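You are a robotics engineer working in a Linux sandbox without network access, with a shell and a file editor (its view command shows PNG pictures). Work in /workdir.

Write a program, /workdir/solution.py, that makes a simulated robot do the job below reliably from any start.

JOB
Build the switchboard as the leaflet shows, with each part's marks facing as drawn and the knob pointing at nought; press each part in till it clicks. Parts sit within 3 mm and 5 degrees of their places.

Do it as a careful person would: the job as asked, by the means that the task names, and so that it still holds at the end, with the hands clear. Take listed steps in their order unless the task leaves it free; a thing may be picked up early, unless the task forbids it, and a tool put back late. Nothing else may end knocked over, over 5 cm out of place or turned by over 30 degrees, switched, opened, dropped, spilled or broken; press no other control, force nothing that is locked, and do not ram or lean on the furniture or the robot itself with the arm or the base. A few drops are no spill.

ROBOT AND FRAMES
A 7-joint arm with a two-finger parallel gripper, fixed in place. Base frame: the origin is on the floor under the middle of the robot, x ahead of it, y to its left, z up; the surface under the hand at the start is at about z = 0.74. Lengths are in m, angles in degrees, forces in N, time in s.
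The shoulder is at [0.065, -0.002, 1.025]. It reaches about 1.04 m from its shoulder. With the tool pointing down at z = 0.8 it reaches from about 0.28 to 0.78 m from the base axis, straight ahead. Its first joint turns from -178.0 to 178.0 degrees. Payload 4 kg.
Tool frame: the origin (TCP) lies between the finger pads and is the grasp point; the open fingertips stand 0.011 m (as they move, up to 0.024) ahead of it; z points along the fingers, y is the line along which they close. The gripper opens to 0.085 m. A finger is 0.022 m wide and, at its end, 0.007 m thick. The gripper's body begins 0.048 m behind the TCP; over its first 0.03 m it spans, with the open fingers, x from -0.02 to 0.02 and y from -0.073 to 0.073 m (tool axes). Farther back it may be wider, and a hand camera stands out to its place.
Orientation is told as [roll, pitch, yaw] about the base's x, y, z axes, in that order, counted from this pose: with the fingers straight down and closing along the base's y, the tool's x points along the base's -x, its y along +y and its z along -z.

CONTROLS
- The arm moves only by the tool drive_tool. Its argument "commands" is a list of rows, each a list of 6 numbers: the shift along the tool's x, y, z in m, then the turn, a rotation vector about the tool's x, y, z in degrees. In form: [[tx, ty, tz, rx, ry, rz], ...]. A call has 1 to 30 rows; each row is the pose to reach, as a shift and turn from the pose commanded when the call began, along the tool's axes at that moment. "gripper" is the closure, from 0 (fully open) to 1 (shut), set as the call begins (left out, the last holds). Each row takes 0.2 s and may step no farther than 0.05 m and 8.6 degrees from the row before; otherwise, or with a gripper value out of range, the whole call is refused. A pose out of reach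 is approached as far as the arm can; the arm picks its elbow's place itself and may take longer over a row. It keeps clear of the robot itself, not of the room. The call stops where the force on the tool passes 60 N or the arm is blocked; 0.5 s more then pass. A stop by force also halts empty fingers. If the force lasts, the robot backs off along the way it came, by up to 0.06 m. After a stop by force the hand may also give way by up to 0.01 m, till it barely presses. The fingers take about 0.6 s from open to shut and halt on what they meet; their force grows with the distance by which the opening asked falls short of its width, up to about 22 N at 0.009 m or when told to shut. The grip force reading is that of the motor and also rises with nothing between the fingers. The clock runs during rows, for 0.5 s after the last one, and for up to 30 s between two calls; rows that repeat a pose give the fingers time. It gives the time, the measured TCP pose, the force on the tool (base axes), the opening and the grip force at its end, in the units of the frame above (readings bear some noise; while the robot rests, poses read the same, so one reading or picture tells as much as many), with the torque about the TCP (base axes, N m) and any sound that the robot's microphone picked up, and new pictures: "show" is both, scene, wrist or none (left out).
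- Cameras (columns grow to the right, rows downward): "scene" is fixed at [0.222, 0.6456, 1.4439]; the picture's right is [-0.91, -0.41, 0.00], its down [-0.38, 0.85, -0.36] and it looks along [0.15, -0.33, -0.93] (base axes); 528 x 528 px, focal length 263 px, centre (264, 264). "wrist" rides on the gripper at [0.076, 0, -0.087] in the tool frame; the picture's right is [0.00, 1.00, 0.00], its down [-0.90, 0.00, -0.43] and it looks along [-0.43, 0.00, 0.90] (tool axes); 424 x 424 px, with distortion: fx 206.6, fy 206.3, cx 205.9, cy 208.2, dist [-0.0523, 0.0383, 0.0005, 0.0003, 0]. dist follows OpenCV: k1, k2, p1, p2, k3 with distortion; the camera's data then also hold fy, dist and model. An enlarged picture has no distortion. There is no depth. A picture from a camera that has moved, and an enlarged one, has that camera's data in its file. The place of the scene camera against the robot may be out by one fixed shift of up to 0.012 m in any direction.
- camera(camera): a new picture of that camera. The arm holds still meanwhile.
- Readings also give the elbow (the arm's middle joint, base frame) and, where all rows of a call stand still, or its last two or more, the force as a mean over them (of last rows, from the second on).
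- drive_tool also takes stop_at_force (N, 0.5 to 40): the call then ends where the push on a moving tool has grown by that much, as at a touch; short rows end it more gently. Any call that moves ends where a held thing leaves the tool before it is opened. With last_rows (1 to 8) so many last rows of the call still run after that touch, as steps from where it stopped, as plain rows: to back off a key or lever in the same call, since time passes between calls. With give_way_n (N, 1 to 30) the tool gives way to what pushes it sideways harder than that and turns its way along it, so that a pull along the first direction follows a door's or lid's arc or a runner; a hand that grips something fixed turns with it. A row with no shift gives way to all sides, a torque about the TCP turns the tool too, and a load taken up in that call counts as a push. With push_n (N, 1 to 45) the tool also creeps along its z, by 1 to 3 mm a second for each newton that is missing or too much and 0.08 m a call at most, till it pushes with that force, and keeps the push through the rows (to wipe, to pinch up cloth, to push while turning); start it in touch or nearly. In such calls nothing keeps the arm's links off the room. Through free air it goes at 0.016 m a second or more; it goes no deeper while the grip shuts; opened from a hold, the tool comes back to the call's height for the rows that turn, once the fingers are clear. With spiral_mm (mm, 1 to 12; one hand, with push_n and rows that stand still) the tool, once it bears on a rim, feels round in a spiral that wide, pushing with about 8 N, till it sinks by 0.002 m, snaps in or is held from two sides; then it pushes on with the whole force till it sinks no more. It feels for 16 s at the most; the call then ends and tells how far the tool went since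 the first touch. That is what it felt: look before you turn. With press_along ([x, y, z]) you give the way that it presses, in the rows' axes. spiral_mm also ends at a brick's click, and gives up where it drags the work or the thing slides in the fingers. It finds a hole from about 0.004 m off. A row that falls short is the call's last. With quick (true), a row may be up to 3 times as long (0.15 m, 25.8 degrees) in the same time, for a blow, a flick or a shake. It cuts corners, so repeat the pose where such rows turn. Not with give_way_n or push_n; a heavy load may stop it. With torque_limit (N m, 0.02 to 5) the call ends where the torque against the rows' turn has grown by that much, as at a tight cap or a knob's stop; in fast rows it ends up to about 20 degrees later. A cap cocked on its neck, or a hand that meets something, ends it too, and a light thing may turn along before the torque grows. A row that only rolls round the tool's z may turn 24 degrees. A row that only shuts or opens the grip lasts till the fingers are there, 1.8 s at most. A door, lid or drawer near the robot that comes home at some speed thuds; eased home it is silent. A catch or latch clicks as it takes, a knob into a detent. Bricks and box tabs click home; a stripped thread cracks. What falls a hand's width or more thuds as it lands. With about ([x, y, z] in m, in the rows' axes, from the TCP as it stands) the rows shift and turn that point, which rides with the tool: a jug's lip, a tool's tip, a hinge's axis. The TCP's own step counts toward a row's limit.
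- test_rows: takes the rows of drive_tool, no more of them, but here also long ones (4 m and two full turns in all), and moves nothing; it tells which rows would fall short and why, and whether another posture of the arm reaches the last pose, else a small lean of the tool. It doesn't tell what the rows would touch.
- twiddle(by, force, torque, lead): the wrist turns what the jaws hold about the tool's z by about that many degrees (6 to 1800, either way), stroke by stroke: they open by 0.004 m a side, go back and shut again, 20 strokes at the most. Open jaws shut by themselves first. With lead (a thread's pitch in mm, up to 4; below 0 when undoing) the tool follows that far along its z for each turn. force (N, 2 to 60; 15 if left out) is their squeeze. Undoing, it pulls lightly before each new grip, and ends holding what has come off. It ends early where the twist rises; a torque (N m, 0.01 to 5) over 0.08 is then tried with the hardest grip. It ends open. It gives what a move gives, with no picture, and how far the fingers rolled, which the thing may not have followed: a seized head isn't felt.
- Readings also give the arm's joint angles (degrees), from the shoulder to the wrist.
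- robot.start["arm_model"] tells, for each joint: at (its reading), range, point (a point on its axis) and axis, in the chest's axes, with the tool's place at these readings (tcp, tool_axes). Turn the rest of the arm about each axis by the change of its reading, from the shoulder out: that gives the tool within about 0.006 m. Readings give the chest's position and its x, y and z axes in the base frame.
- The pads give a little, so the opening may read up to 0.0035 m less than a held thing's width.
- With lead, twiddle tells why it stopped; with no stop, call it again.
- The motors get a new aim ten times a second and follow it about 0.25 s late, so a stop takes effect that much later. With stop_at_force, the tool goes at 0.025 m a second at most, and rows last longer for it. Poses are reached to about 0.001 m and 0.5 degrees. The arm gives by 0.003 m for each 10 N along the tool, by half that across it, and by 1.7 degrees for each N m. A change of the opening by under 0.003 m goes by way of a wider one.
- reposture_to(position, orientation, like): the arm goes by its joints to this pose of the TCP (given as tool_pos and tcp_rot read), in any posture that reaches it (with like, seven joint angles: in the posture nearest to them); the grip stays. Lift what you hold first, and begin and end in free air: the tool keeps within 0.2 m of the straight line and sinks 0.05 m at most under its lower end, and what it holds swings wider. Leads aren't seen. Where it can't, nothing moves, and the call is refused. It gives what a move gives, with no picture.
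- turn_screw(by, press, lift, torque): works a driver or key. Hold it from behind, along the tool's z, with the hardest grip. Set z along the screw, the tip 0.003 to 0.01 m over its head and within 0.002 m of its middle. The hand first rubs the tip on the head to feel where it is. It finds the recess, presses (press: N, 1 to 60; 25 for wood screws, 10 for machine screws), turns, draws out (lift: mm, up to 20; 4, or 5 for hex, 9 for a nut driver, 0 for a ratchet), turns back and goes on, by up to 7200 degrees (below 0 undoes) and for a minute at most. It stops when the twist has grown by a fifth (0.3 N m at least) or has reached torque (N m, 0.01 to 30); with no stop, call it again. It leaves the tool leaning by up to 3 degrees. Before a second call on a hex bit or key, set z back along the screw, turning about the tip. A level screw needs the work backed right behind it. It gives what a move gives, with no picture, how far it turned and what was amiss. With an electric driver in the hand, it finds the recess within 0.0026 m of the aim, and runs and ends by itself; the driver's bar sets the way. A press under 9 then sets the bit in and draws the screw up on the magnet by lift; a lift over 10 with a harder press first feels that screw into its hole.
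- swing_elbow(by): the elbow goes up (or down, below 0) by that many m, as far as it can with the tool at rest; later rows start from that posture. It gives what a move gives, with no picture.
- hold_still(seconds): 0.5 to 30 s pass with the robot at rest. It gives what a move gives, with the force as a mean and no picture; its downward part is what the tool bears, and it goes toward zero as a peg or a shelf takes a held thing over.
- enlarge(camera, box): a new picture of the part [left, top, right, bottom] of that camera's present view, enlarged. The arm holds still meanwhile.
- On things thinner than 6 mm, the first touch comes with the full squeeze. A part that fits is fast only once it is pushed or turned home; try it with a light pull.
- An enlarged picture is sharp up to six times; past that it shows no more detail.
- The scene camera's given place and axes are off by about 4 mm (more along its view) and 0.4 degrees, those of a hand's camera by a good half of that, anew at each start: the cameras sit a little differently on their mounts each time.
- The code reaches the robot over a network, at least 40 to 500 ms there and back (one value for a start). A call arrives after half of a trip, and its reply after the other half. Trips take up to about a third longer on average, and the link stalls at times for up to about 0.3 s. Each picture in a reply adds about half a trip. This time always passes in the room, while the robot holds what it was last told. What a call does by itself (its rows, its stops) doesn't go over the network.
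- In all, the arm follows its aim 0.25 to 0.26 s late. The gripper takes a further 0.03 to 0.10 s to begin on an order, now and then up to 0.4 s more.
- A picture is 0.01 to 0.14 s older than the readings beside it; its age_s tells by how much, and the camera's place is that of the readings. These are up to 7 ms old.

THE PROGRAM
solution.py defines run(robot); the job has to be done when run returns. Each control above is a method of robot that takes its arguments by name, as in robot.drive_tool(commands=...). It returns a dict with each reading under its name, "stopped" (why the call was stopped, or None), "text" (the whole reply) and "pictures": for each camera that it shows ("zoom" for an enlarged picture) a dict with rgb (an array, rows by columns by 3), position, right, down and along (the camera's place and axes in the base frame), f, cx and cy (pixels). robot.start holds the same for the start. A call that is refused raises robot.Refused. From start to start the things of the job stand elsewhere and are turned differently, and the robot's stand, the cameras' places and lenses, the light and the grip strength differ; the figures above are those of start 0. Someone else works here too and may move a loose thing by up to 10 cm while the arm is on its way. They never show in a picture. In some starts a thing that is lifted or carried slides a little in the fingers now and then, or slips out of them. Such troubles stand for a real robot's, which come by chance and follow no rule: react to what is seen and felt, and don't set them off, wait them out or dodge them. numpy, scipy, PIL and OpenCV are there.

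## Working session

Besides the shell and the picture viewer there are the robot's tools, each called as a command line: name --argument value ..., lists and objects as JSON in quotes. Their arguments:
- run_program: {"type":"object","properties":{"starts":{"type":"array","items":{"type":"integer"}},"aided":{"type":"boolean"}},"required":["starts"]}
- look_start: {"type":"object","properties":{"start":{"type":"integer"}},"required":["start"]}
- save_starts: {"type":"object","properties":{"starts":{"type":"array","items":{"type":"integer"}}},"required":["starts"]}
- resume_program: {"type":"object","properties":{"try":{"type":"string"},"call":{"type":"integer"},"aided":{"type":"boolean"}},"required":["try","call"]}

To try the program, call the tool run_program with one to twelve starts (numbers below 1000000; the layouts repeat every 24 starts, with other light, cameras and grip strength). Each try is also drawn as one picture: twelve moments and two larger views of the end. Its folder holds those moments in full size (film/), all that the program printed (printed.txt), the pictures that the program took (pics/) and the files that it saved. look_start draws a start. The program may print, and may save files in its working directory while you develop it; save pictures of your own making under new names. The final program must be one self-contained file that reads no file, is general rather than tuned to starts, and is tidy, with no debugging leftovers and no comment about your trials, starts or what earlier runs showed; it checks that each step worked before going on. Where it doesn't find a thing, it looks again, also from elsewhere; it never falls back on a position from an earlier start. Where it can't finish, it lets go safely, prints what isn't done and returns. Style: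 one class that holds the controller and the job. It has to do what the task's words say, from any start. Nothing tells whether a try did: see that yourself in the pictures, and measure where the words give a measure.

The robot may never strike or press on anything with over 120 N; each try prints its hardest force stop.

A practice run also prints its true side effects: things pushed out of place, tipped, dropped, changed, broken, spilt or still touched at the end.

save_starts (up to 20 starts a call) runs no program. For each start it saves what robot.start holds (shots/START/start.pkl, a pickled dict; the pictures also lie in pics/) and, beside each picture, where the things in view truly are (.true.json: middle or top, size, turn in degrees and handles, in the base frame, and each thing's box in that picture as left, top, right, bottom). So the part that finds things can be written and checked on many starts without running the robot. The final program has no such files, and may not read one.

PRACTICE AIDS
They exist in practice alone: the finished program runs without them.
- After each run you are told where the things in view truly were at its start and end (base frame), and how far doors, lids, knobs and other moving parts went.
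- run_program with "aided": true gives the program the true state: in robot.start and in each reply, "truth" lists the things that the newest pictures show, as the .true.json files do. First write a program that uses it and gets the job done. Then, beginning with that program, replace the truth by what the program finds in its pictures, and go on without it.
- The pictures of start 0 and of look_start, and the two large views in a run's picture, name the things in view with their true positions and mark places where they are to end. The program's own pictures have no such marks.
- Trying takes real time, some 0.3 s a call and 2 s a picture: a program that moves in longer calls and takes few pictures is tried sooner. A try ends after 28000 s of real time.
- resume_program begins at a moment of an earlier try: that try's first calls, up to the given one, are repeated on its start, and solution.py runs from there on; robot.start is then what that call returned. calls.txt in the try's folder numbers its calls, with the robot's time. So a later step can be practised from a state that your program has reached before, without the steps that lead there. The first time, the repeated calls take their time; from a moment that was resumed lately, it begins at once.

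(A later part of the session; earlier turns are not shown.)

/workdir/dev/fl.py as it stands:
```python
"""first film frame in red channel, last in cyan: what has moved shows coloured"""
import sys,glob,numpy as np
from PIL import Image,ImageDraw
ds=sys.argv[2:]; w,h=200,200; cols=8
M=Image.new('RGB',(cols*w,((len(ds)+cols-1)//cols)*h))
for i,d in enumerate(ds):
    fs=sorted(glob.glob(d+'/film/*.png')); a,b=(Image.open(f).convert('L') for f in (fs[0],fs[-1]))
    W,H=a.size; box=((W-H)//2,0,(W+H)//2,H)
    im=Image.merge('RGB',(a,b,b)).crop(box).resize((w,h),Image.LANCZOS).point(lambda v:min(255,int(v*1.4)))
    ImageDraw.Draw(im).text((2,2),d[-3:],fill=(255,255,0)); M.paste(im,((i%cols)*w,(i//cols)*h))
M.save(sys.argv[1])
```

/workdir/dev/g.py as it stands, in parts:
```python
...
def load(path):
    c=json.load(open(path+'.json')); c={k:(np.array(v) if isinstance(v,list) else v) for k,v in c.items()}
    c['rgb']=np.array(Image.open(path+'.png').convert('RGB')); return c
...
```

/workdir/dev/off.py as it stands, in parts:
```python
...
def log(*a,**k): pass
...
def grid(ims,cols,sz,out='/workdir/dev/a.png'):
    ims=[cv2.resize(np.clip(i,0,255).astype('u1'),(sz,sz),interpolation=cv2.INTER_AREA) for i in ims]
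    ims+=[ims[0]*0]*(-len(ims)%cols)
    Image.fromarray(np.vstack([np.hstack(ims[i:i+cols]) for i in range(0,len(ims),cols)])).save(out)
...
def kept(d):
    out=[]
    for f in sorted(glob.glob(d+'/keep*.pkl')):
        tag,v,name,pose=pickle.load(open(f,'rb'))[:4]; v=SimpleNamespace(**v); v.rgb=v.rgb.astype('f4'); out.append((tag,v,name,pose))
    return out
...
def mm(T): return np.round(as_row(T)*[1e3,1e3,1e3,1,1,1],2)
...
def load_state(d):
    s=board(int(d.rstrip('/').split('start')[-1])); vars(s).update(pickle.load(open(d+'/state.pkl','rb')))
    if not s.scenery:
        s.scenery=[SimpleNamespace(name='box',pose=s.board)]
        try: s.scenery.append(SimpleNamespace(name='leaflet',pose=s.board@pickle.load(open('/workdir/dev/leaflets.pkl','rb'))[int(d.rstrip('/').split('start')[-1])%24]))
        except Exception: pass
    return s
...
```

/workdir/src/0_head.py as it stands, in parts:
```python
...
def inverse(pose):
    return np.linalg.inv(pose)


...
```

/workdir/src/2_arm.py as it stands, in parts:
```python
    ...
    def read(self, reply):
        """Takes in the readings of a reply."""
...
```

run_program --starts '[146,147,148,149,150,151,152,153,154,155,156,157]'

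```text
start 146: the program ran to its end; ended at 866 s after 510 calls; force stops 0; side effects: none; picture: runs/035_start146/film.png
truly, at the start (base frame, m): green earth terminal middle [0.874, -0.125, 0.748], turned 56.0 degrees; blue neutral terminal middle [0.505, -0.329, 0.748], turned 111.0 degrees; grid frame middle [0.792, 0.239, 0.745], turned -1.0 degrees; socket module middle [0.667, 0.406, 0.757], turned 54.0 degrees; rocker switch middle [0.582, 0.269, 0.759], turned -43.0 degrees; rocker switch middle [0.621, 0.196, 0.759], turned -93.0 degrees; fan regulator middle [0.491, 0.374, 0.762], turned 135.0 degrees; rocker switch middle [0.713, 0.127, 0.759], turned -89.0 degrees; rocker switch middle [0.347, 0.17, 0.759], turned 126.0 degrees; fuse module middle [0.465, 0.0, 0.757], turned 106.0 degrees; red indicator middle [0.46, -0.453, 0.759], turned 163.0 degrees; bell push middle [0.461, -0.047, 0.76], turned -100.0 degrees; usb module middle [0.776, 0.017, 0.757], turned -169.0 degrees; usb module middle [0.443, -0.133, 0.757], turned 133.0 degrees; rocker switch middle [0.556, 0.11, 0.759], turned -132.0 degrees; socket module middle [0.587, -0.318, 0.757], turned 173.0 degrees
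truly, at the end (base frame, m): grid frame middle [0.645, -0.05, 0.784], turned -90.0 degrees; socket module middle [0.608, -0.118, 0.781], turned -90.0 degrees; rocker switch middle [0.683, -0.106, 0.783], turned -90.0 degrees; rocker switch middle [0.683, -0.129, 0.783], turned -90.0 degrees; fan regulator middle [0.683, -0.073, 0.786], turned -90.0 degrees; rocker switch middle [0.608, -0.084, 0.783], turned -90.0 degrees; rocker switch middle [0.682, -0.016, 0.783], turned -90.0 degrees; fuse module middle [0.607, 0.028, 0.781], turned 90.0 degrees; red indicator middle [0.607, 0.006, 0.782], turned -90.0 degrees; bell push middle [0.607, -0.017, 0.783], turned -90.0 degrees; usb module middle [0.607, -0.039, 0.781], turned -90.0 degrees; usb module middle [0.607, -0.062, 0.781], turned -90.0 degrees; rocker switch middle [0.682, -0.039, 0.783], turned -90.0 degrees; socket module middle [0.682, 0.017, 0.781], turned -90.0 degrees; regulator knob middle [0.683, -0.073, 0.807], turned -89.0 degrees; fuse carrier middle [0.607, 0.028, 0.797], turned -90.0 degrees
The switchboard is built.

start 147: the program ran to its end; ended at 1304 s after 775 calls; force stops 0; side effects: none; picture: runs/035_start147/film.png
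truly, at the start (base frame, m): green earth terminal middle [0.767, -0.196, 0.748], turned -134.0 degrees; blue neutral terminal middle [0.72, -0.314, 0.748], turned 76.0 degrees; grid frame middle [0.785, 0.179, 0.745], turned 97.0 degrees; socket module middle [0.854, -0.069, 0.757], turned 160.0 degrees; rocker switch middle [0.511, 0.018, 0.759], turned -106.0 degrees; rocker switch middle [0.596, 0.112, 0.759], turned -104.0 degrees; fan regulator middle [0.492, -0.043, 0.762], turned 21.0 degrees; rocker switch middle [0.624, 0.052, 0.759], turned -75.0 degrees; rocker switch middle [0.361, 0.053, 0.759], turned 43.0 degrees; fuse module middle [0.396, 0.158, 0.757], turned -152.0 degrees; red indicator middle [0.543, -0.418, 0.759], turned -13.0 degrees; bell push middle [0.38, -0.279, 0.76], turned -109.0 degrees; usb module middle [0.469, -0.441, 0.757], turned 92.0 degrees; usb module middle [0.474, -0.208, 0.757], turned -142.0 degrees; rocker switch middle [0.4, -0.054, 0.759], turned -24.0 degrees; socket module middle [0.479, -0.284, 0.757], turned -50.0 degrees
truly, at the end (base frame, m): grid frame middle [0.645, -0.15, 0.784], turned -90.0 degrees; socket module middle [0.607, -0.217, 0.781], turned -90.0 degrees; rocker switch middle [0.682, -0.206, 0.783], turned -90.0 degrees; rocker switch middle [0.682, -0.229, 0.783], turned -90.0 degrees; fan regulator middle [0.682, -0.173, 0.786], turned -90.0 degrees; rocker switch middle [0.607, -0.184, 0.783], turned -90.0 degrees; rocker switch middle [0.683, -0.116, 0.783], turned -89.0 degrees; fuse module middle [0.608, -0.071, 0.781], turned 90.0 degrees; red indicator middle [0.608, -0.094, 0.782], turned 90.0 degrees; bell push middle [0.608, -0.116, 0.783], turned -90.0 degrees; usb module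 middle [0.608, -0.139, 0.781], turned -90.0 degrees; usb module middle [0.607, -0.161, 0.781], turned -90.0 degrees; rocker switch middle [0.683, -0.139, 0.783], turned -90.0 degrees; socket module middle [0.683, -0.083, 0.781], turned -90.0 degrees; regulator knob middle [0.682, -0.173, 0.807], turned -90.0 degrees; fuse carrier middle [0.608, -0.071, 0.797], turned 90.0 degrees
The switchboard is built.

start 148: the program ran to its end; ended at 845 s after 498 calls; force stops 0; side effects: none; picture: runs/035_start148/film.png
truly, at the start (base frame, m): green earth terminal middle [0.515, -0.117, 0.748], turned 39.0 degrees; blue neutral terminal middle [0.645, 0.221, 0.748], turned 25.0 degrees; grid frame middle [0.895, 0.126, 0.745], turned -173.0 degrees; socket module middle [0.563, 0.16, 0.757], turned 8.0 degrees; rocker switch middle [0.728, 0.051, 0.759], turned 87.0 degrees; rocker switch middle [0.523, -0.017, 0.759], turned -102.0 degrees; fan regulator middle [0.436, -0.099, 0.762], turned -179.0 degrees; rocker switch middle [0.638, 0.058, 0.759], turned -60.0 degrees; rocker switch middle [0.542, 0.063, 0.759], turned 162.0 degrees; fuse module middle [0.607, 0.318, 0.757], turned 34.0 degrees; red indicator middle [0.518, -0.425, 0.759], turned -176.0 degrees; bell push middle [0.789, -0.075, 0.76], turned -56.0 degrees; usb module middle [0.464, -0.298, 0.757], turned -49.0 degrees; usb module middle [0.517, -0.199, 0.757], turned -166.0 degrees; rocker switch middle [0.378, 0.065, 0.759], turned -86.0 degrees; socket module middle [0.621, -0.394, 0.757], turned -98.0 degrees
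truly, at the end (base frame, m): grid frame middle [0.645, -0.15, 0.784], turned -90.0 degrees; socket module middle [0.607, -0.218, 0.781], turned -90.0 degrees; rocker switch middle [0.682, -0.229, 0.783], turned -90.0 degrees; rocker switch middle [0.682, -0.139, 0.783], turned -90.0 degrees; fan regulator middle [0.682, -0.173, 0.786], turned -90.0 degrees; rocker switch middle [0.682, -0.207, 0.783], turned -90.0 degrees; rocker switch middle [0.607, -0.184, 0.783], turned -90.0 degrees; fuse module middle [0.607, -0.071, 0.781], turned -90.0 degrees; red indicator middle [0.607, -0.094, 0.782], turned -90.0 degrees; bell push middle [0.607, -0.116, 0.783], turned -90.0 degrees; usb module middle [0.607, -0.139, 0.781], turned -90.0 degrees; usb module middle [0.607, -0.161, 0.781], turned -90.0 degrees; rocker switch middle [0.682, -0.117, 0.783], turned -90.0 degrees; socket module middle [0.682, -0.083, 0.781], turned -90.0 degrees; regulator knob middle [0.682, -0.173, 0.807], turned -91.0 degrees; fuse carrier middle [0.608, -0.071, 0.797], turned -90.0 degrees
The switchboard is built.

start 149: the program ran to its end; ended at 953 s after 535 calls; force stops 0; side effects: none; picture: runs/035_start149/film.png
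truly, at the start (base frame, m): green earth terminal middle [0.353, 0.182, 0.748], turned 70.0 degrees; blue neutral terminal middle [0.461, -0.042, 0.748], turned 19.0 degrees; grid frame middle [0.756, 0.324, 0.745], turned -95.0 degrees; socket module middle [0.805, 0.142, 0.757], turned -153.0 degrees; rocker switch middle [0.622, 0.316, 0.759], turned -82.0 degrees; rocker switch middle [0.606, 0.196, 0.759], turned -81.0 degrees; fan regulator middle [0.474, 0.135, 0.762], turned -81.0 degrees; rocker switch middle [0.516, 0.064, 0.759], turned -53.0 degrees; rocker switch middle [0.469, 0.34, 0.759], turned 141.0 degrees; fuse module middle [0.544, 0.411, 0.757], turned -93.0 degrees; red indicator middle [0.608, -0.176, 0.759], turned -103.0 degrees; bell push middle [0.461, -0.352, 0.76], turned -89.0 degrees; usb module middle [0.745, 0.041, 0.757], turned -90.0 degrees; usb module middle [0.468, -0.245, 0.757], turned 50.0 degrees; rocker switch middle [0.446, 0.216, 0.759], turned -12.0 degrees; socket module middle [0.55, -0.423, 0.757], turned 63.0 degrees
truly, at the end (base frame, m): grid frame middle [0.645, 0.0, 0.784], turned -90.0 degrees; socket module middle [0.607, -0.068, 0.781], turned -90.0 degrees; rocker switch middle [0.607, -0.034, 0.783], turned -91.0 degrees; rocker switch middle [0.682, -0.079, 0.783], turned -90.0 degrees; fan regulator middle [0.682, -0.023, 0.786], turned -90.0 degrees; rocker switch middle [0.683, 0.011, 0.783], turned -90.0 degrees; rocker switch middle [0.682, -0.057, 0.783], turned -90.0 degrees; fuse module middle [0.608, 0.079, 0.781], turned -90.0 degrees; red indicator middle [0.608, 0.056, 0.782], turned -90.0 degrees; bell push middle [0.608, 0.034, 0.783], turned -90.0 degrees; usb module middle [0.608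, 0.011, 0.781], turned -90.0 degrees; usb module middle [0.607, -0.011, 0.781], turned -90.0 degrees; rocker switch middle [0.683, 0.033, 0.783], turned -90.0 degrees; socket module middle [0.683, 0.067, 0.781], turned -90.0 degrees; regulator knob middle [0.682, -0.023, 0.807], turned -90.0 degrees; fuse carrier middle [0.608, 0.079, 0.797], turned -90.0 degrees
The switchboard is built.

start 150: the program ran to its end; ended at 786 s after 479 calls; force stops 0; side effects: none; picture: runs/035_start150/film.png
truly, at the start (base frame, m): green earth terminal middle [0.775, -0.186, 0.748], turned 135.0 degrees; blue neutral terminal middle [0.526, -0.323, 0.748], turned -42.0 degrees; grid frame middle [0.845, 0.196, 0.745], turned -169.0 degrees; socket module middle [0.662, 0.341, 0.757], turned 39.0 degrees; rocker switch middle [0.56, 0.082, 0.759], turned -109.0 degrees; rocker switch middle [0.666, 0.186, 0.759], turned -97.0 degrees; fan regulator middle [0.488, -0.044, 0.762], turned 105.0 degrees; rocker switch middle [0.662, 0.081, 0.759], turned -103.0 degrees; rocker switch middle [0.368, 0.151, 0.759], turned 41.0 degrees; fuse module middle [0.48, -0.203, 0.757], turned 84.0 degrees; red indicator middle [0.545, -0.259, 0.759], turned -28.0 degrees; bell push middle [0.397, -0.164, 0.76], turned 74.0 degrees; usb module middle [0.47, -0.108, 0.757], turned 60.0 degrees; usb module middle [0.401, -0.451, 0.757], turned 53.0 degrees; rocker switch middle [0.365, 0.027, 0.759], turned -2.0 degrees; socket module middle [0.623, -0.407, 0.757], turned 85.0 degrees
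truly, at the end (base frame, m): grid frame middle [0.645, -0.1, 0.784], turned -90.0 degrees; socket module middle [0.682, -0.033, 0.781], turned -90.0 degrees; rocker switch middle [0.607, -0.134, 0.783], turned -90.0 degrees; rocker switch middle [0.682, -0.179, 0.783], turned -90.0 degrees; fan regulator middle [0.682, -0.123, 0.786], turned -90.0 degrees; rocker switch middle [0.682, -0.157, 0.783], turned -90.0 degrees; rocker switch middle [0.682, -0.089, 0.783], turned -90.0 degrees; fuse module middle [0.607, -0.021, 0.781], turned 90.0 degrees; red indicator middle [0.607, -0.044, 0.782], turned -90.0 degrees; bell push middle [0.607, -0.066, 0.783], turned 90.0 degrees; usb module middle [0.607, -0.111, 0.781], turned -90.0 degrees; usb module middle [0.607, -0.089, 0.781], turned -90.0 degrees; rocker switch middle [0.682, -0.067, 0.783], turned -90.0 degrees; socket module middle [0.607, -0.168, 0.781], turned -90.0 degrees; regulator knob middle [0.682, -0.123, 0.807], turned -91.0 degrees; fuse carrier middle [0.608, -0.021, 0.797], turned -90.0 degrees
The switchboard is built.

start 151: the program ran to its end; ended at 936 s after 528 calls; force stops 0; side effects: none; picture: runs/035_start151/film.png
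truly, at the start (base frame, m): green earth terminal middle [0.624, -0.336, 0.748], turned 147.0 degrees; blue neutral terminal middle [0.53, -0.013, 0.748], turned 94.0 degrees; grid frame middle [0.754, 0.116, 0.745], turned -89.0 degrees; socket module middle [0.746, 0.319, 0.757], turned -99.0 degrees; rocker switch middle [0.553, 0.119, 0.759], turned -81.0 degrees; rocker switch middle [0.559, 0.056, 0.759], turned -89.0 degrees; fan regulator middle [0.554, 0.179, 0.762], turned -67.0 degrees; rocker switch middle [0.628, 0.049, 0.759], turned 148.0 degrees; rocker switch middle [0.405, 0.208, 0.759], turned -149.0 degrees; fuse module middle [0.408, -0.103, 0.757], turned 51.0 degrees; red indicator middle [0.61, -0.424, 0.759], turned 100.0 degrees; bell push middle [0.4, -0.225, 0.76], turned 178.0 degrees; usb module middle [0.448, -0.011, 0.757], turned 160.0 degrees; usb module middle [0.519, -0.164, 0.757], turned 70.0 degrees; rocker switch middle [0.43, 0.122, 0.759], turned -53.0 degrees; socket module middle [0.497, -0.4, 0.757], turned 127.0 degrees
truly, at the end (base frame, m): grid frame middle [0.645, -0.15, 0.784], turned -90.0 degrees; socket module middle [0.607, -0.218, 0.781], turned -90.0 degrees; rocker switch middle [0.682, -0.229, 0.783], turned -90.0 degrees; rocker switch middle [0.682, -0.207, 0.783], turned -90.0 degrees; fan regulator middle [0.682, -0.173, 0.786], turned -91.0 degrees; rocker switch middle [0.607, -0.184, 0.783], turned -90.0 degrees; rocker switch middle [0.682, -0.139, 0.783], turned -90.0 degrees; fuse module middle [0.607, -0.071, 0.781], turned 90.0 degrees; red indicator middle [0.607, -0.094, 0.782], turned 89.0 degrees; bell push middle [0.607, -0.116, 0.783], turned -90.0 degrees; usb module middle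 [0.607, -0.161, 0.781], turned -90.0 degrees; usb module middle [0.607, -0.139, 0.781], turned -90.0 degrees; rocker switch middle [0.682, -0.117, 0.783], turned -90.0 degrees; socket module middle [0.682, -0.083, 0.781], turned -90.0 degrees; regulator knob middle [0.682, -0.173, 0.807], turned -91.0 degrees; fuse carrier middle [0.608, -0.071, 0.797], turned 90.0 degrees
The switchboard is built.

start 152: the program ran to its end; ended at 968 s after 550 calls; force stops 0; side effects: none; picture: runs/035_start152/film.png
truly, at the start (base frame, m): green earth terminal middle [0.54, -0.112, 0.748], turned -65.0 degrees; blue neutral terminal middle [0.779, -0.103, 0.748], turned -68.0 degrees; grid frame middle [0.767, 0.248, 0.745], turned 88.0 degrees; socket module middle [0.446, 0.427, 0.757], turned -49.0 degrees; rocker switch middle [0.541, 0.273, 0.759], turned 104.0 degrees; rocker switch middle [0.627, 0.231, 0.759], turned -99.0 degrees; fan regulator middle [0.672, 0.448, 0.762], turned 100.0 degrees; rocker switch middle [0.604, 0.163, 0.759], turned 77.0 degrees; rocker switch middle [0.373, 0.245, 0.759], turned -35.0 degrees; fuse module middle [0.381, -0.005, 0.757], turned 0.0 degrees; red indicator middle [0.456, -0.317, 0.759], turned 69.0 degrees; bell push middle [0.738, 0.047, 0.76], turned 166.0 degrees; usb module middle [0.521, 0.069, 0.757], turned 164.0 degrees; usb module middle [0.843, 0.006, 0.757], turned 101.0 degrees; rocker switch middle [0.367, 0.165, 0.759], turned 48.0 degrees; socket module middle [0.593, -0.301, 0.757], turned -33.0 degrees
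truly, at the end (base frame, m): grid frame middle [0.645, 0.0, 0.784], turned -90.0 degrees; socket module middle [0.683, 0.067, 0.781], turned -90.0 degrees; rocker switch middle [0.682, -0.057, 0.783], turned -90.0 degrees; rocker switch middle [0.607, -0.034, 0.783], turned -90.0 degrees; fan regulator middle [0.682, -0.023, 0.786], turned -90.0 degrees; rocker switch middle [0.682, -0.079, 0.783], turned -90.0 degrees; rocker switch middle [0.683, 0.011, 0.783], turned -90.0 degrees; fuse module middle [0.608, 0.079, 0.781], turned 90.0 degrees; red indicator middle [0.608, 0.056, 0.782], turned 89.0 degrees; bell push middle [0.608, 0.034, 0.783], turned 90.0 degrees; usb module middle [0.607, -0.011, 0.781], turned -90.0 degrees; usb module middle [0.608, 0.011, 0.781], turned -90.0 degrees; rocker switch middle [0.683, 0.033, 0.783], turned -90.0 degrees; socket module middle [0.607, -0.068, 0.781], turned -90.0 degrees; regulator knob middle [0.682, -0.023, 0.807], turned -91.0 degrees; fuse carrier middle [0.608, 0.079, 0.797], turned -90.0 degrees
The switchboard is built.

start 153: the program ran to its end; ended at 1030 s after 533 calls; force stops 0; side effects: none; picture: runs/035_start153/film.png
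truly, at the start (base frame, m): green earth terminal middle [0.441, -0.452, 0.748], turned -38.0 degrees; blue neutral terminal middle [0.509, 0.071, 0.748], turned 47.0 degrees; grid frame middle [0.82, 0.296, 0.745], turned -88.0 degrees; socket module middle [0.368, 0.182, 0.757], turned -86.0 degrees; rocker switch middle [0.687, 0.098, 0.759], turned -82.0 degrees; rocker switch middle [0.617, 0.138, 0.759], turned 115.0 degrees; fan regulator middle [0.534, 0.354, 0.762], turned -87.0 degrees; rocker switch middle [0.606, 0.078, 0.759], turned 164.0 degrees; rocker switch middle [0.387, 0.08, 0.759], turned -116.0 degrees; fuse module middle [0.58, 0.21, 0.757], turned -60.0 degrees; red indicator middle [0.64, -0.387, 0.759], turned -93.0 degrees; bell push middle [0.768, -0.065, 0.76], turned 174.0 degrees; usb module middle [0.586, -0.532, 0.757], turned 52.0 degrees; usb module middle [0.776, -0.191, 0.757], turned 161.0 degrees; rocker switch middle [0.534, 0.151, 0.759], turned -84.0 degrees; socket module middle [0.477, -0.146, 0.757], turned -136.0 degrees
truly, at the end (base frame, m): grid frame middle [0.645, -0.1, 0.784], turned -90.0 degrees; socket module middle [0.683, -0.033, 0.781], turned -90.0 degrees; rocker switch middle [0.607, -0.134, 0.783], turned -90.0 degrees; rocker switch middle [0.682, -0.179, 0.783], turned -91.0 degrees; fan regulator middle [0.682, -0.123, 0.786], turned -90.0 degrees; rocker switch middle [0.682, -0.157, 0.783], turned -90.0 degrees; rocker switch middle [0.683, -0.067, 0.783], turned -90.0 degrees; fuse module middle [0.608, -0.021, 0.781], turned -90.0 degrees; red indicator middle [0.608, -0.044, 0.782], turned -89.0 degrees; bell push middle [0.608, -0.066, 0.783], turned 90.0 degrees; usb module middle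 [0.607, -0.089, 0.781], turned -90.0 degrees; usb module middle [0.607, -0.111, 0.781], turned -90.0 degrees; rocker switch middle [0.682, -0.089, 0.783], turned -90.0 degrees; socket module middle [0.607, -0.168, 0.781], turned -90.0 degrees; regulator knob middle [0.682, -0.123, 0.807], turned -89.0 degrees; fuse carrier middle [0.608, -0.021, 0.797], turned -90.0 degrees
The switchboard is built.

start 154: the program ran to its end; ended at 889 s after 524 calls; force stops 0; side effects: none; picture: runs/035_start154/film.png
truly, at the start (base frame, m): green earth terminal middle [0.433, -0.25, 0.748], turned 109.0 degrees; blue neutral terminal middle [0.425, -0.333, 0.748], turned 34.0 degrees; grid frame middle [0.767, 0.242, 0.745], turned 92.0 degrees; socket module middle [0.559, 0.232, 0.757], turned -1.0 degrees; rocker switch middle [0.552, 0.127, 0.759], turned -92.0 degrees; rocker switch middle [0.593, 0.173, 0.759], turned -102.0 degrees; fan regulator middle [0.552, 0.361, 0.762], turned -165.0 degrees; rocker switch middle [0.577, 0.079, 0.759], turned 62.0 degrees; rocker switch middle [0.447, 0.192, 0.759], turned -102.0 degrees; fuse module middle [0.37, -0.074, 0.757], turned 85.0 degrees; red indicator middle [0.624, -0.32, 0.759], turned 39.0 degrees; bell push middle [0.469, -0.173, 0.76], turned 20.0 degrees; usb module middle [0.843, -0.221, 0.757], turned 61.0 degrees; usb module middle [0.518, -0.362, 0.757], turned 148.0 degrees; rocker switch middle [0.375, 0.02, 0.759], turned -147.0 degrees; socket module middle [0.561, -0.286, 0.757], turned 95.0 degrees
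truly, at the end (base frame, m): grid frame middle [0.645, -0.1, 0.784], turned -90.0 degrees; socket module middle [0.607, -0.168, 0.781], turned -90.0 degrees; rocker switch middle [0.682, -0.157, 0.783], turned -90.0 degrees; rocker switch middle [0.607, -0.134, 0.783], turned -90.0 degrees; fan regulator middle [0.682, -0.123, 0.786], turned -90.0 degrees; rocker switch middle [0.682, -0.179, 0.783], turned -90.0 degrees; rocker switch middle [0.682, -0.089, 0.783], turned -90.0 degrees; fuse module middle [0.607, -0.022, 0.781], turned 90.0 degrees; red indicator middle [0.607, -0.044, 0.782], turned 90.0 degrees; bell push middle [0.607, -0.067, 0.783], turned 90.0 degrees; usb module middle [0.607, -0.089, 0.781], turned -90.0 degrees; usb module middle [0.607, -0.112, 0.781], turned -91.0 degrees; rocker switch middle [0.682, -0.067, 0.783], turned -90.0 degrees; socket module middle [0.682, -0.033, 0.781], turned -90.0 degrees; regulator knob middle [0.682, -0.123, 0.807], turned -89.0 degrees; fuse carrier middle [0.608, -0.022, 0.797], turned -90.0 degrees
The switchboard is built.

start 155: the program ran to its end; ended at 778 s after 497 calls; force stops 0; side effects: none; picture: runs/035_start155/film.png
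truly, at the start (base frame, m): green earth terminal middle [0.499, -0.108, 0.748], turned 67.0 degrees; blue neutral terminal middle [0.556, -0.038, 0.748], turned -38.0 degrees; grid frame middle [0.834, 0.2, 0.745], turned -89.0 degrees; socket module middle [0.507, 0.275, 0.757], turned 147.0 degrees; rocker switch middle [0.714, 0.187, 0.759], turned -84.0 degrees; rocker switch middle [0.643, 0.134, 0.759], turned -90.0 degrees; fan regulator middle [0.685, 0.245, 0.762], turned 101.0 degrees; rocker switch middle [0.711, 0.069, 0.759], turned -109.0 degrees; rocker switch middle [0.588, 0.24, 0.759], turned 154.0 degrees; fuse module middle [0.472, -0.004, 0.757], turned -82.0 degrees; red indicator middle [0.533, -0.526, 0.759], turned 50.0 degrees; bell push middle [0.48, -0.32, 0.76], turned -104.0 degrees; usb module middle [0.831, -0.039, 0.757], turned -20.0 degrees; usb module middle [0.534, -0.426, 0.757], turned 28.0 degrees; rocker switch middle [0.576, 0.04, 0.759], turned -17.0 degrees; socket module middle [0.532, -0.214, 0.757], turned -85.0 degrees
truly, at the end (base frame, m): grid frame middle [0.695, -0.1, 0.784], turned -90.0 degrees; socket module middle [0.657, -0.168, 0.781], turned -90.0 degrees; rocker switch middle [0.657, -0.134, 0.783], turned -90.0 degrees; rocker switch middle [0.732, -0.157, 0.783], turned -90.0 degrees; fan regulator middle [0.732, -0.123, 0.786], turned -90.0 degrees; rocker switch middle [0.732, -0.179, 0.783], turned -90.0 degrees; rocker switch middle [0.732, -0.089, 0.783], turned -90.0 degrees; fuse module middle [0.658, -0.021, 0.781], turned -90.0 degrees; red indicator middle [0.658, -0.044, 0.782], turned 90.0 degrees; bell push middle [0.658, -0.066, 0.783], turned -90.0 degrees; usb module middle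 [0.657, -0.089, 0.781], turned -90.0 degrees; usb module middle [0.657, -0.111, 0.781], turned -90.0 degrees; rocker switch middle [0.733, -0.067, 0.783], turned -90.0 degrees; socket module middle [0.733, -0.033, 0.781], turned -90.0 degrees; regulator knob middle [0.732, -0.123, 0.807], turned -89.0 degrees; fuse carrier middle [0.658, -0.021, 0.797], turned -90.0 degrees
The switchboard is built.

start 156: the program ran to its end; ended at 1139 s after 563 calls; force stops 0; side effects: none; picture: runs/035_start156/film.png
truly, at the start (base frame, m): green earth terminal middle [0.475, -0.229, 0.748], turned -79.0 degrees; blue neutral terminal middle [0.406, 0.072, 0.748], turned -73.0 degrees; grid frame middle [0.792, 0.136, 0.745], turned -75.0 degrees; socket module middle [0.375, -0.08, 0.757], turned 87.0 degrees; rocker switch middle [0.561, 0.06, 0.759], turned -106.0 degrees; rocker switch middle [0.608, -0.002, 0.759], turned -83.0 degrees; fan regulator middle [0.628, 0.177, 0.762], turned 4.0 degrees; rocker switch middle [0.672, -0.029, 0.759], turned 92.0 degrees; rocker switch middle [0.548, 0.141, 0.759], turned 151.0 degrees; fuse module middle [0.484, -0.079, 0.757], turned -63.0 degrees; red indicator middle [0.512, -0.145, 0.759], turned 151.0 degrees; bell push middle [0.462, -0.304, 0.76], turned 129.0 degrees; usb module middle [0.638, -0.546, 0.757], turned 96.0 degrees; usb module middle [0.652, -0.474, 0.757], turned -168.0 degrees; rocker switch middle [0.627, 0.07, 0.759], turned -37.0 degrees; socket module middle [0.612, -0.396, 0.757], turned 64.0 degrees
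truly, at the end (base frame, m): grid frame middle [0.645, -0.2, 0.784], turned -90.0 degrees; socket module middle [0.682, -0.133, 0.781], turned -90.0 degrees; rocker switch middle [0.682, -0.166, 0.783], turned -90.0 degrees; rocker switch middle [0.682, -0.256, 0.783], turned -90.0 degrees; fan regulator middle [0.682, -0.223, 0.786], turned -90.0 degrees; rocker switch middle [0.607, -0.234, 0.783], turned -90.0 degrees; rocker switch middle [0.682, -0.189, 0.783], turned -90.0 degrees; fuse module middle [0.607, -0.122, 0.781], turned -90.0 degrees; red indicator middle [0.607, -0.144, 0.782], turned 90.0 degrees; bell push middle [0.607, -0.167, 0.783], turned 90.0 degrees; usb module middle [0.607, -0.189, 0.781], turned -90.0 degrees; usb module middle [0.607, -0.212, 0.781], turned -90.0 degrees; rocker switch middle [0.682, -0.279, 0.783], turned -90.0 degrees; socket module middle [0.607, -0.268, 0.781], turned -90.0 degrees; regulator knob middle [0.682, -0.223, 0.807], turned -90.0 degrees; fuse carrier middle [0.608, -0.122, 0.797], turned -91.0 degrees
The switchboard is built.

start 157: the program ran to its end; ended at 1003 s after 546 calls; force stops 0; side effects: none; picture: runs/035_start157/film.png
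truly, at the start (base frame, m): green earth terminal middle [0.419, -0.061, 0.748], turned -132.0 degrees; blue neutral terminal middle [0.488, -0.053, 0.748], turned -40.0 degrees; grid frame middle [0.77, 0.342, 0.745], turned 90.0 degrees; socket module middle [0.496, 0.451, 0.757], turned -114.0 degrees; rocker switch middle [0.649, 0.36, 0.759], turned 123.0 degrees; rocker switch middle [0.67, 0.17, 0.759], turned -103.0 degrees; fan regulator middle [0.602, 0.457, 0.762], turned -132.0 degrees; rocker switch middle [0.572, 0.193, 0.759], turned 75.0 degrees; rocker switch middle [0.636, 0.241, 0.759], turned -164.0 degrees; fuse module middle [0.447, 0.187, 0.757], turned 79.0 degrees; red indicator middle [0.807, -0.092, 0.759], turned -129.0 degrees; bell push middle [0.45, 0.106, 0.76], turned 6.0 degrees; usb module middle [0.504, 0.054, 0.757], turned 144.0 degrees; usb module middle [0.497, -0.233, 0.757], turned -60.0 degrees; rocker switch middle [0.567, 0.266, 0.759], turned -83.0 degrees; socket module middle [0.373, -0.271, 0.757], turned -39.0 degrees
truly, at the end (base frame, m): grid frame middle [0.645, 0.0, 0.784], turned -90.0 degrees; socket module middle [0.608, -0.068, 0.781], turned -90.0 degrees; rocker switch middle [0.608, -0.034, 0.783], turned -90.0 degrees; rocker switch middle [0.683, -0.079, 0.783], turned -90.0 degrees; fan regulator middle [0.683, -0.023, 0.786], turned -90.0 degrees; rocker switch middle [0.682, 0.034, 0.783], turned -90.0 degrees; rocker switch middle [0.683, -0.056, 0.783], turned -90.0 degrees; fuse module middle [0.607, 0.078, 0.781], turned 90.0 degrees; red indicator middle [0.607, 0.056, 0.782], turned -90.0 degrees; bell push middle [0.607, 0.033, 0.783], turned -90.0 degrees; usb module middle [0.608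, -0.012, 0.781], turned -90.0 degrees; usb module middle [0.607, 0.011, 0.781], turned -90.0 degrees; rocker switch middle [0.682, 0.011, 0.783], turned -90.0 degrees; socket module middle [0.682, 0.067, 0.781], turned -90.0 degrees; regulator knob middle [0.683, -0.023, 0.807], turned -89.0 degrees; fuse carrier middle [0.608, 0.078, 0.797], turned -90.0 degrees
The switchboard is built.
```

```bash
cd /workdir; python3 - <<'EOF'
exec(open('dev/off.py').read())
L=pickle.load(open('dev/leaflets.pkl','rb'))
for d in sorted(glob.glob('runs/035_*')):
    st=int(d.split('start')[-1]); l=[x.strip() for x in open(d+'/log.txt') if x.startswith('leaflet')]
    print(st,l,mm(L[st%24])[[0,1,5]])
EOF
python3 dev/ls.py runs/035_* | grep -v -E 'touch|weak|^box' | cut -c1-170; python3 dev/fl.py dev/a.png runs/035_*
```

```text
146 ['leaflet 1 [17.2 378.1 0.0 0.0 0.0 0.5]'] [ 1.7680e+01  3.7968e+02 -2.6000e-01]
147 ['leaflet 1 [11.6 373.6 -0.0 0.0 0.0 -1.9]'] [  9.67 375.33  -2.75]
148 ['leaflet 1 [55.6 359.6 0.0 0.0 0.0 -0.4]'] [ 53.78 360.    -1.  ]
149 ['leaflet 1 [51.9 324.2 0.0 0.0 0.0 -0.8]'] [ 53.5  324.    -1.75]
150 ['leaflet 1 [41.4 350.8 0.0 0.0 0.0 0.8]'] [ 44.75 351.25   1.19]
151 ['leaflet 1 [-45.2 332.8 0.0 0.0 0.0 1.8]'] [-48.4 333.6   2.2]
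152 ['leaflet 1 [26.1 368.1 0.0 0.0 0.0 3.1]'] [ 26.15 366.92   2.31]
153 ['leaflet 1 [32.6 329.9 0.0 0.0 0.0 1.8]'] [ 30.18 330.73   1.82]
154 ['leaflet 1 [-1.8 364.7 -0.0 0.0 0.0 -1.4]'] [ -2.8 364.8  -1.9]
155 ['leaflet 1 [-10.0 373.4 -0.0 0.0 0.0 -0.3]'] [-6.9200e+00  3.7446e+02  1.9000e-01]
156 ['leaflet 1 [0.2 378.1 -0.0 0.0 0.0 -0.5]'] [  0.   379.12  -0.56]
157 ['leaflet 1 [21.8 378.9 0.0 0.0 0.0 1.0]'] [2.180e+01 3.798e+02 1.000e-01]
== runs/035_start146
 stage [  0.82 -25.33 -10.27 -21.69] green terminal 0 0.048
   rocker 493 0.846 | hand [0.0 -1.0 1.5 -0.0 -0.0 3.0] 0.75
 stage [  0.78 -18.79  -5.15 -15.15] fuse carrier 0 0.014
   fuse carrier 725 | press fuse carrier [-0.4 -2.3 5.0 -0.6 0.0 -0.0] [0.3, -0.1, -0.7] 0
 stage [ 0.69 34.84  0.    0.  ] cover 0 0.032
  picks 20 spirals 0
== runs/035_start147
 stage [  0.73 -78.7  -31.38  -6.27] blue terminal 0 0.014
    stage [-25.     | pre [0.0 0.0 0.0 0.0 0.0 0.0] 0
 stage [  0.79   8.55   2.38 -15.82] blue terminal 0 0.048
 stage [ 0.74 60.91 10.49 -5.83] green terminal 0 0.014
 stage [  0.73 -15.35  -2.12  -7.71] frame 0 0.0285
    stage [ 22.32   | down [0.5 0.0 14.4 -0.4 0.7 0.3]
    stage [ 22.32   | down [-1.0 -0.5 4.4 0.1 -0.2 -0.4]
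   regulator 356 0. | MISS stopped in row 5: the held thing left the tool; the commanded pose is now the measured one 0.000 0.002 -0.001 -0.100 0.100 -0
   regulator 356 0. | LOST 372 [-105.9 -151.5 123.1 101.6 148.5 0.1]
 stage [  0.79 -14.36  -4.96 -19.38] socket 0 0.0446
   rocker 515 0.99 | hand [-0.0 0.3 -5.3 -0.0 -0.0 0.2] 0.738
   indicator 796 1 | heard 'thud'
   indicator 796 1 | MISS stopped in row 10: the held thing left the tool; the commanded pose is now the measured one -0.232 -0.023 0.005 0.322 0.450 7
   indicator 796 1 | LOST 814 [176.1 -61.7 119.3 108.2 143.8 -0.2]
   indicator 796 1 | LOST 814 [176.1 -61.7 119.3 108.2 143.8 -0.2]
   indicator 796 1 | EXAMINE indicator 1.29 [227.3 -40.8 14.2 -113.6 4.3 -119.6] case045
   indicator 796 1 | RESCUE indicator [-36.04 0.66 0.81 -45.2 6.03 -11.56] [-39.69 0.59 0.77 -80.13 0. 0. ] 0.04 0.052 [1. 0. 0.]
   indicator 796 1 | EXAMINE indicator 1.39 [217.4 -123.1 8.5 19.4 81.0 -25.6] case048
   indicator 796 1 | RESCUE indicator [-44.12 0.61 0.8 104.25 35.69 11.39] [-39.75 0.6 0.77 69.93 -42.27 15.44] 0.0446 0.0566 [0. 0. 1.]
   indicator 796 1 | MISS stopped in row 4: the held thing left the tool; the commanded pose is now the measured one -0.011 0.002 0.017 0.156 0.108 -0.
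   indicator 796 1 | LOST 946 [245.5 -137.6 91.5 -36.9 -138.0 -9.5]
   indicator 796 1 | EXAMINE indicator 1.39 [236.7 -145.2 10.7 -13.6 88.1 16.7] case051
   indicator 796 1 | RESCUE indicator [-42.01 0.6 0.81 151.58 0.98 -1.97] [-40.68 0.59 0.76 70.87 -0. 0. ] 0.04 0.052 [-1. 0. 0.]
   indicator 796 1 | EXAMINE indicator 1.4 [228.3 -128.0 8.9 85.8 -49.8 94.6] case054
   indicator 796 1 | RESCUE indicator [ -45.7 0.57 0.8 -103.75 38.41 -9.93] [-39.89 0.59 0.78 -49.93 -34.44 -28.97] 0.0446 0.0566 [0. 0. 1.]
   fuse carrier 1.1 | press fuse carrier [0.1 -0.2 5.5 -0.1 0.1 -0.1] [-0.1, 0.4, 0.0] 0
 stage [ 0.72 39.37  5.08 -6.18] cover 0 0.032
  picks 22 spirals 2
== runs/035_start148
   green terminal 1 | hover failed
 stage [  0.84  -1.32  -0.64 -27.99] frame 0 0.042
   fuse carrier 699 | press fuse carrier [-0.2 -1.5 4.8 -0.4 -0.0 0.0] [0.1, -0.3, -0.7] 0
 stage [  0.81  26.03  10.53 -21.57] cover 0 0.032
  picks 21 spirals 2
== runs/035_start149
    | REFUSED it found no way there; nothing moved
   regulator 324 0. | hand [0.0 0.0 -3.9 -0.0 0.0 -0.8] 1
   rocker 432 0.776 | hand [0.0 0.1 0.4 0.0 0.0 -3.1] 0.708
 stage [ 0.69 -4.18  0.    0.  ] usb 0 0.022
   fuse carrier 790 | press fuse carrier [0.2 -1.3 4.9 -0.2 0.1 0.0] [-0.7, 1.1, 0.3] 0
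 stage [ 0.7  14.94  0.    0.  ] cover 0 0.032
  picks 20 spirals 0
== runs/035_start150
   blue terminal 13 | hover failed
   blue terminal 14 | hand [0.0 0.8 -2.9 -0.0 0.0 -0.2] 0.947
   rocker 332 0.783 | hand [-0.0 -0.6 -6.3 0.0 -0.0 -0.1] 0.708
   rocker 463 0.64 | hand [0.0 -0.5 0.9 -0.0 0.0 2.3] 0.746
   bell push 560 | hand [-0.0 0.6 -2.6 -0.0 -0.0 -0.2] 0.866
   fuse carrier 652 | press fuse carrier [0.2 -0.9 5.0 0.0 0.1 -0.0] [0.4, -1.5, 0.1] 0
 stage [  0.75  22.05   4.51 -11.12] cover 0 0.032
  picks 21 spirals 0
== runs/035_start151
   frame 208 0.732 | grip [-0.2 2.8 10.6 0.7 0.1 -0.3] -0.0419
   frame 208 0.732 | MISS None 0.000 -0.001 0.010 0.701 0.102 -0.399 joints allow a turn about the tool's z of: [260.0, -100.0] [7.8, 68.6, -10.3, 20.2
   frame 248 0.827 | pre [-0.1 0.5 0.0 0.0 0.0 0.0] 0.536
   socket 319 0.783 | MISS stopped in row 2: the held thing left the tool; the commanded pose is now the measured one -0.316 -0.186 -0.000 -0.082 0.167 
   socket 319 0.783 | LOST 335 [248.3 -148.3 123.4 -170.4 -57.7 -0.1]
   socket 319 0.783 | LOST 335 [248.3 -148.3 123.4 -170.4 -57.7 -0.1]
 stage [  0.75 -34.07  -6.72  -9.94] socket 0 0.0444
   fuse carrier 785 | hand [0.0 -0.0 -3.1 -0.0 0.0 0.4] 0.567
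   fuse carrier 785 | press fuse carrier [-0.3 -0.0 4.6 0.0 0.2 -0.2] [0.0, 0.4, 1.0] 0
 stage [ 0.74 28.34  3.8  -7.04] cover 0 0.032
  picks 22 spirals 0
== runs/035_start152
 stage [  0.76 -25.69  -5.2  -10.81] regulator 0 0.0444
 stage [  0.78  10.9    3.03 -15.71] usb 0 0.022
 stage [  0.69 -18.18   0.     0.  ] bell push 0 0.0446
   fuse carrier 820 | press fuse carrier [-0.2 -1.1 5.1 -0.2 0.2 0.0] [-0.3, -0.3, -0.5] 0
 stage [ 0.7  22.54  0.    0.  ] cover 0 0.032
  picks 20 spirals 0
== runs/035_start153
 stage [  0.75 -12.54  -2.61 -11.71] frame 0 0.0285
   rocker 437 0.846 | hand [0.0 -0.9 1.2 0.0 0.0 2.6] 0.75
 stage [ 0.75  8.02  1.12 -7.92] usb 0 0.022
   fuse carrier 822 | press fuse carrier [-0.2 -0.5 4.5 -0.0 0.0 0.3] [-0.4, -0.2, -0.1] 0
   knob 859 0.75 | hand [0.0 -0.1 0.0 0.0 -0.0 8.5] 0.964
   knob 859 0.75 | BACK
 stage [  0.79  20.2    6.91 -18.77] cover 0 0.032
  picks 21 spirals 1
== runs/035_start154
   green terminal 1 | hand [-0.0 0.1 -2.4 0.0 0.0 0.1] 0.923
 stage [  0.76  -8.72  -1.82 -11.86] frame 0 0.0285
    stage [ 10.57   | down [-0.5 0.5 4.1 0.3 -0.2 -0.0]
   socket 332 0.627 | pre [0.0 -0.0 0.0 0.0 0.0 -0.0] 0
 stage [  0.81 -12.39  -4.29 -19.53] usb 0 0.022
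   fuse carrier 744 | hand [0.0 -0.0 0.5 -0.0 -0.0 2.5] 0.586
   fuse carrier 744 | press fuse carrier [-0.6 -1.0 5.4 -0.5 0.2 0.0] [0.6, -0.2, -0.1] 0
 stage [  0.78  34.17  11.23 -16.55] cover 0 0.032
  picks 21 spirals 0
== runs/035_start155
   blue terminal 13 | grip [0.3 0.1 -0.0 0.0 -0.2 0.1] -0.0139
 stage [ 0.74 -6.85 -0.95 -7.94] frame 0 0.0285
   fuse carrier 646 | press fuse carrier [1.3 -0.7 5.0 0.0 0.1 -0.1] [0.7, 0.1, 0.2] 0
 stage [  0.88 -18.25 -11.27 -34.19] cover 0 0.012
  picks 21 spirals 0
== runs/035_start156
 stage [ 0.71 -3.76 -0.26 -3.99] frame 0 0.0285
   socket 397 0.97 | hand [0.0 -0.3 -2.8 0.0 -0.0 -0.4] 0.982
   rocker 490 0.884 | hand [0.0 -0.6 -4.7 -0.0 0.0 -0.2] 0.73
 stage [  0.79 -40.64 -15.63 -18.21] usb 0 0.0446
 stage [  0.62 -49.68  12.2   10.35] fuse carrier 0 0.03
   fuse carrier 964 | press fuse carrier [0.0 -0.4 4.4 0.1 0.1 -0.1] [-0.2, 0.2, 0.0] 0
   knob 1e+03 0.985 | hand [0.0 0.9 -2.4 0.0 0.0 -2.6] 0.833
 stage [  0.75  10.77   2.24 -11.79] cover 0 0.032
  picks 20 spirals 0
== runs/035_start157
 stage [  0.71 -19.86  -1.36  -3.76] frame 0 0.0285
   regulator 280 1 | pre [0.0 0.0 0.0 0.0 0.0 -0.0] 0
 stage [  0.75 -31.58  -6.28 -10.22] indicator 0 0.022
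 stage [  0.7  -34.34   0.     0.  ] fuse carrier 0 0.014
    stage [-11.77   | pre [-0.2 -3.1 0.0 0.0 0.0 -0.2] 1
   fuse carrier 846 | press fuse carrier [0.2 0.1 5.2 -0.0 0.2 0.1] [0.5, 0.0, -0.1] 0
 stage [ 0.69 62.09  0.    0.  ] cover 0 0.032
  picks 21 spirals 0
```

View /workdir/dev/a.png

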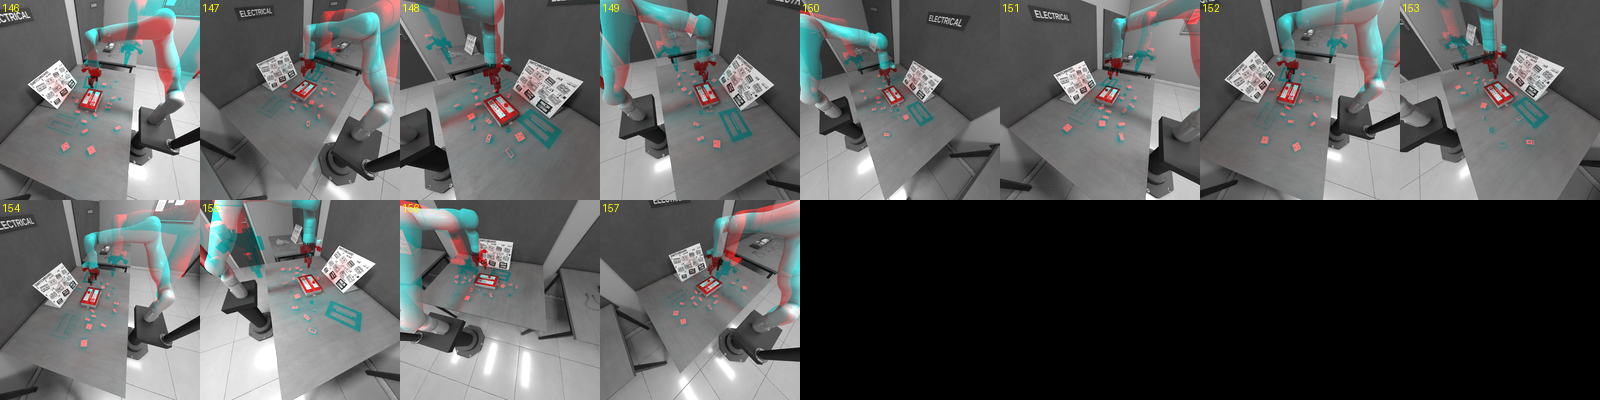

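```bash
cd /workdir; grep -n -B3 -A8 'frame 208' runs/035_start151/log.txt | cut -c1-260; awk '$0 ~ /./' runs/035_start151/calls.txt | awk '{print}' | sed -n '108,135p' | cut -c1-220; grep -A14 '^fuse carrier' runs/035_start150/log.txt | cut -c1-140
```

```text
18-  touch [0.0 -0.3 0.1 0.1 -0.2 0.0] 0
19-  heard 'snap'
20-  press green terminal [-0.1 0.8 0.2 0.2 0.0 0.0] [-0.7, 1.0, 1.8] 1
21:frame 208 0.732 [ 9.39  0.7   0.76 81.99  0.    0.  ]
22-  pre [-0.1 -0.2 0.0 0.0 0.0 0.1] 0.643
23-  grip [-0.2 2.8 10.6 0.7 0.1 -0.3] -0.0419
24-  MISS None 0.000 -0.001 0.010 0.701 0.102 -0.399 joints allow a turn about the tool's z of: [260.0, -100.0] [7.8, 68.6, -10.3, 20.2, 9.5, 91.4, 80.4]
25-  round
26-frame 248 0.827 [13.1   0.7   0.76 77.13  0.    0.  ]
27-  pre [-0.1 0.5 0.0 0.0 0.0 0.0] 0.536
28-  grip [0.4 0.1 0.2 -0.0 -0.1 -0.1] -0.0001
29-  hand [-0.0 -0.5 0.1 0.2 0.0 0.0] 0.722
108 230.3 s drive_tool
109 232.1 s drive_tool
110 234.0 s drive_tool
111 235.0 s drive_tool
112 239.4 s drive_tool
113 240.3 s reposture_to
114 240.5 s enlarge
115 247.6 s drive_tool
116 248.5 s reposture_to
117 248.7 s enlarge
118 258.5 s drive_tool
119 259.8 s reposture_to
120 260.9 s drive_tool
121 261.1 s enlarge
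122 265.3 s reposture_to
123 265.5 s enlarge
124 268.3 s drive_tool
125 269.2 s reposture_to
126 270.8 s drive_tool
127 272.5 s drive_tool
128 276.0 s drive_tool
129 277.1 s reposture_to
130 277.2 s enlarge
131 279.5 s drive_tool
132 280.6 s drive_tool
133 282.1 s drive_tool
134 288.9 s drive_tool
135 290.4 s drive_tool
fuse carrier 652 0.905 [-32.22   0.62   0.77 -63.23   0.     0.  ]
  pre [0.6 -0.1 0.0 0.0 0.0 -0.1] 0.833
  grip [-0.1 -0.1 0.1 -0.1 0.3 -0.2] -0.0003
  hand [0.0 -0.1 -0.4 -0.0 0.0 -1.7] 0.759
  touch [-0.2 -0.5 9.2 -0.0 -0.2 -0.0] 0
  touch [-0.2 -0.5 9.2 -0.0 -0.2 -0.0] 0
  touch [-0.2 -0.5 9.2 -0.0 -0.2 -0.0] 0
  press fuse carrier [0.2 -0.9 5.0 0.0 0.1 -0.0] [0.4, -1.5, 0.1] 0
  heard 'snap'
  press fuse carrier [-0.0 -0.1 0.9 0.1 0.1 -0.0] [-0.4, 0.2, 1.1] 1
knob 682 0.956 [-27.66   0.61   0.77   0.36   0.     0.  ]
  pre [-0.1 -0.1 0.0 0.0 0.0 0.6] 0.914
  grip [-0.3 -0.4 0.2 0.1 0.1 0.1] -0.0001
  hand [-0.0 -0.4 0.1 0.0 -0.0 -0.0] 0.932
  heard 'snap'
```

```bash
cd /workdir; sed -n '95,110p' runs/035_start151/calls.txt; cat > dev/t33.py <<'EOF'
exec(open('dev/off.py').read())
d='runs/035_start151'; s=load_state(d)
K=kept(d); idx=[i for i,k in enumerate(K) if k[2]=='frame'][:3]
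ims=[]
for i in idx:
    tag,v,name,pose=K[i]; print(tag,mm(inverse(s.board)@pose)[[0,1,2,5]]); ims.append(np.clip(v.rgb*1.5,0,255))
grid(ims,3,500)
EOF
python3 dev/t33.py
```

```text
95 202.5 s drive_tool
96 204.0 s reposture_to
97 206.8 s drive_tool
98 208.4 s drive_tool
99 215.3 s drive_tool
100 217.6 s drive_tool
101 219.2 s reposture_to
102 220.4 s drive_tool
103 220.6 s enlarge
104 224.9 s reposture_to
105 225.1 s enlarge
106 227.9 s drive_tool
107 228.9 s reposture_to
108 230.3 s drive_tool
109 232.1 s drive_tool
110 234.0 s drive_tool
pre [-265.55  110.5     0.      1.27]
round [-265.67  113.21    0.     89.7 ]
pre [-3.0873e+02  9.8100e+01  0.0000e+00  4.0000e-02]
```

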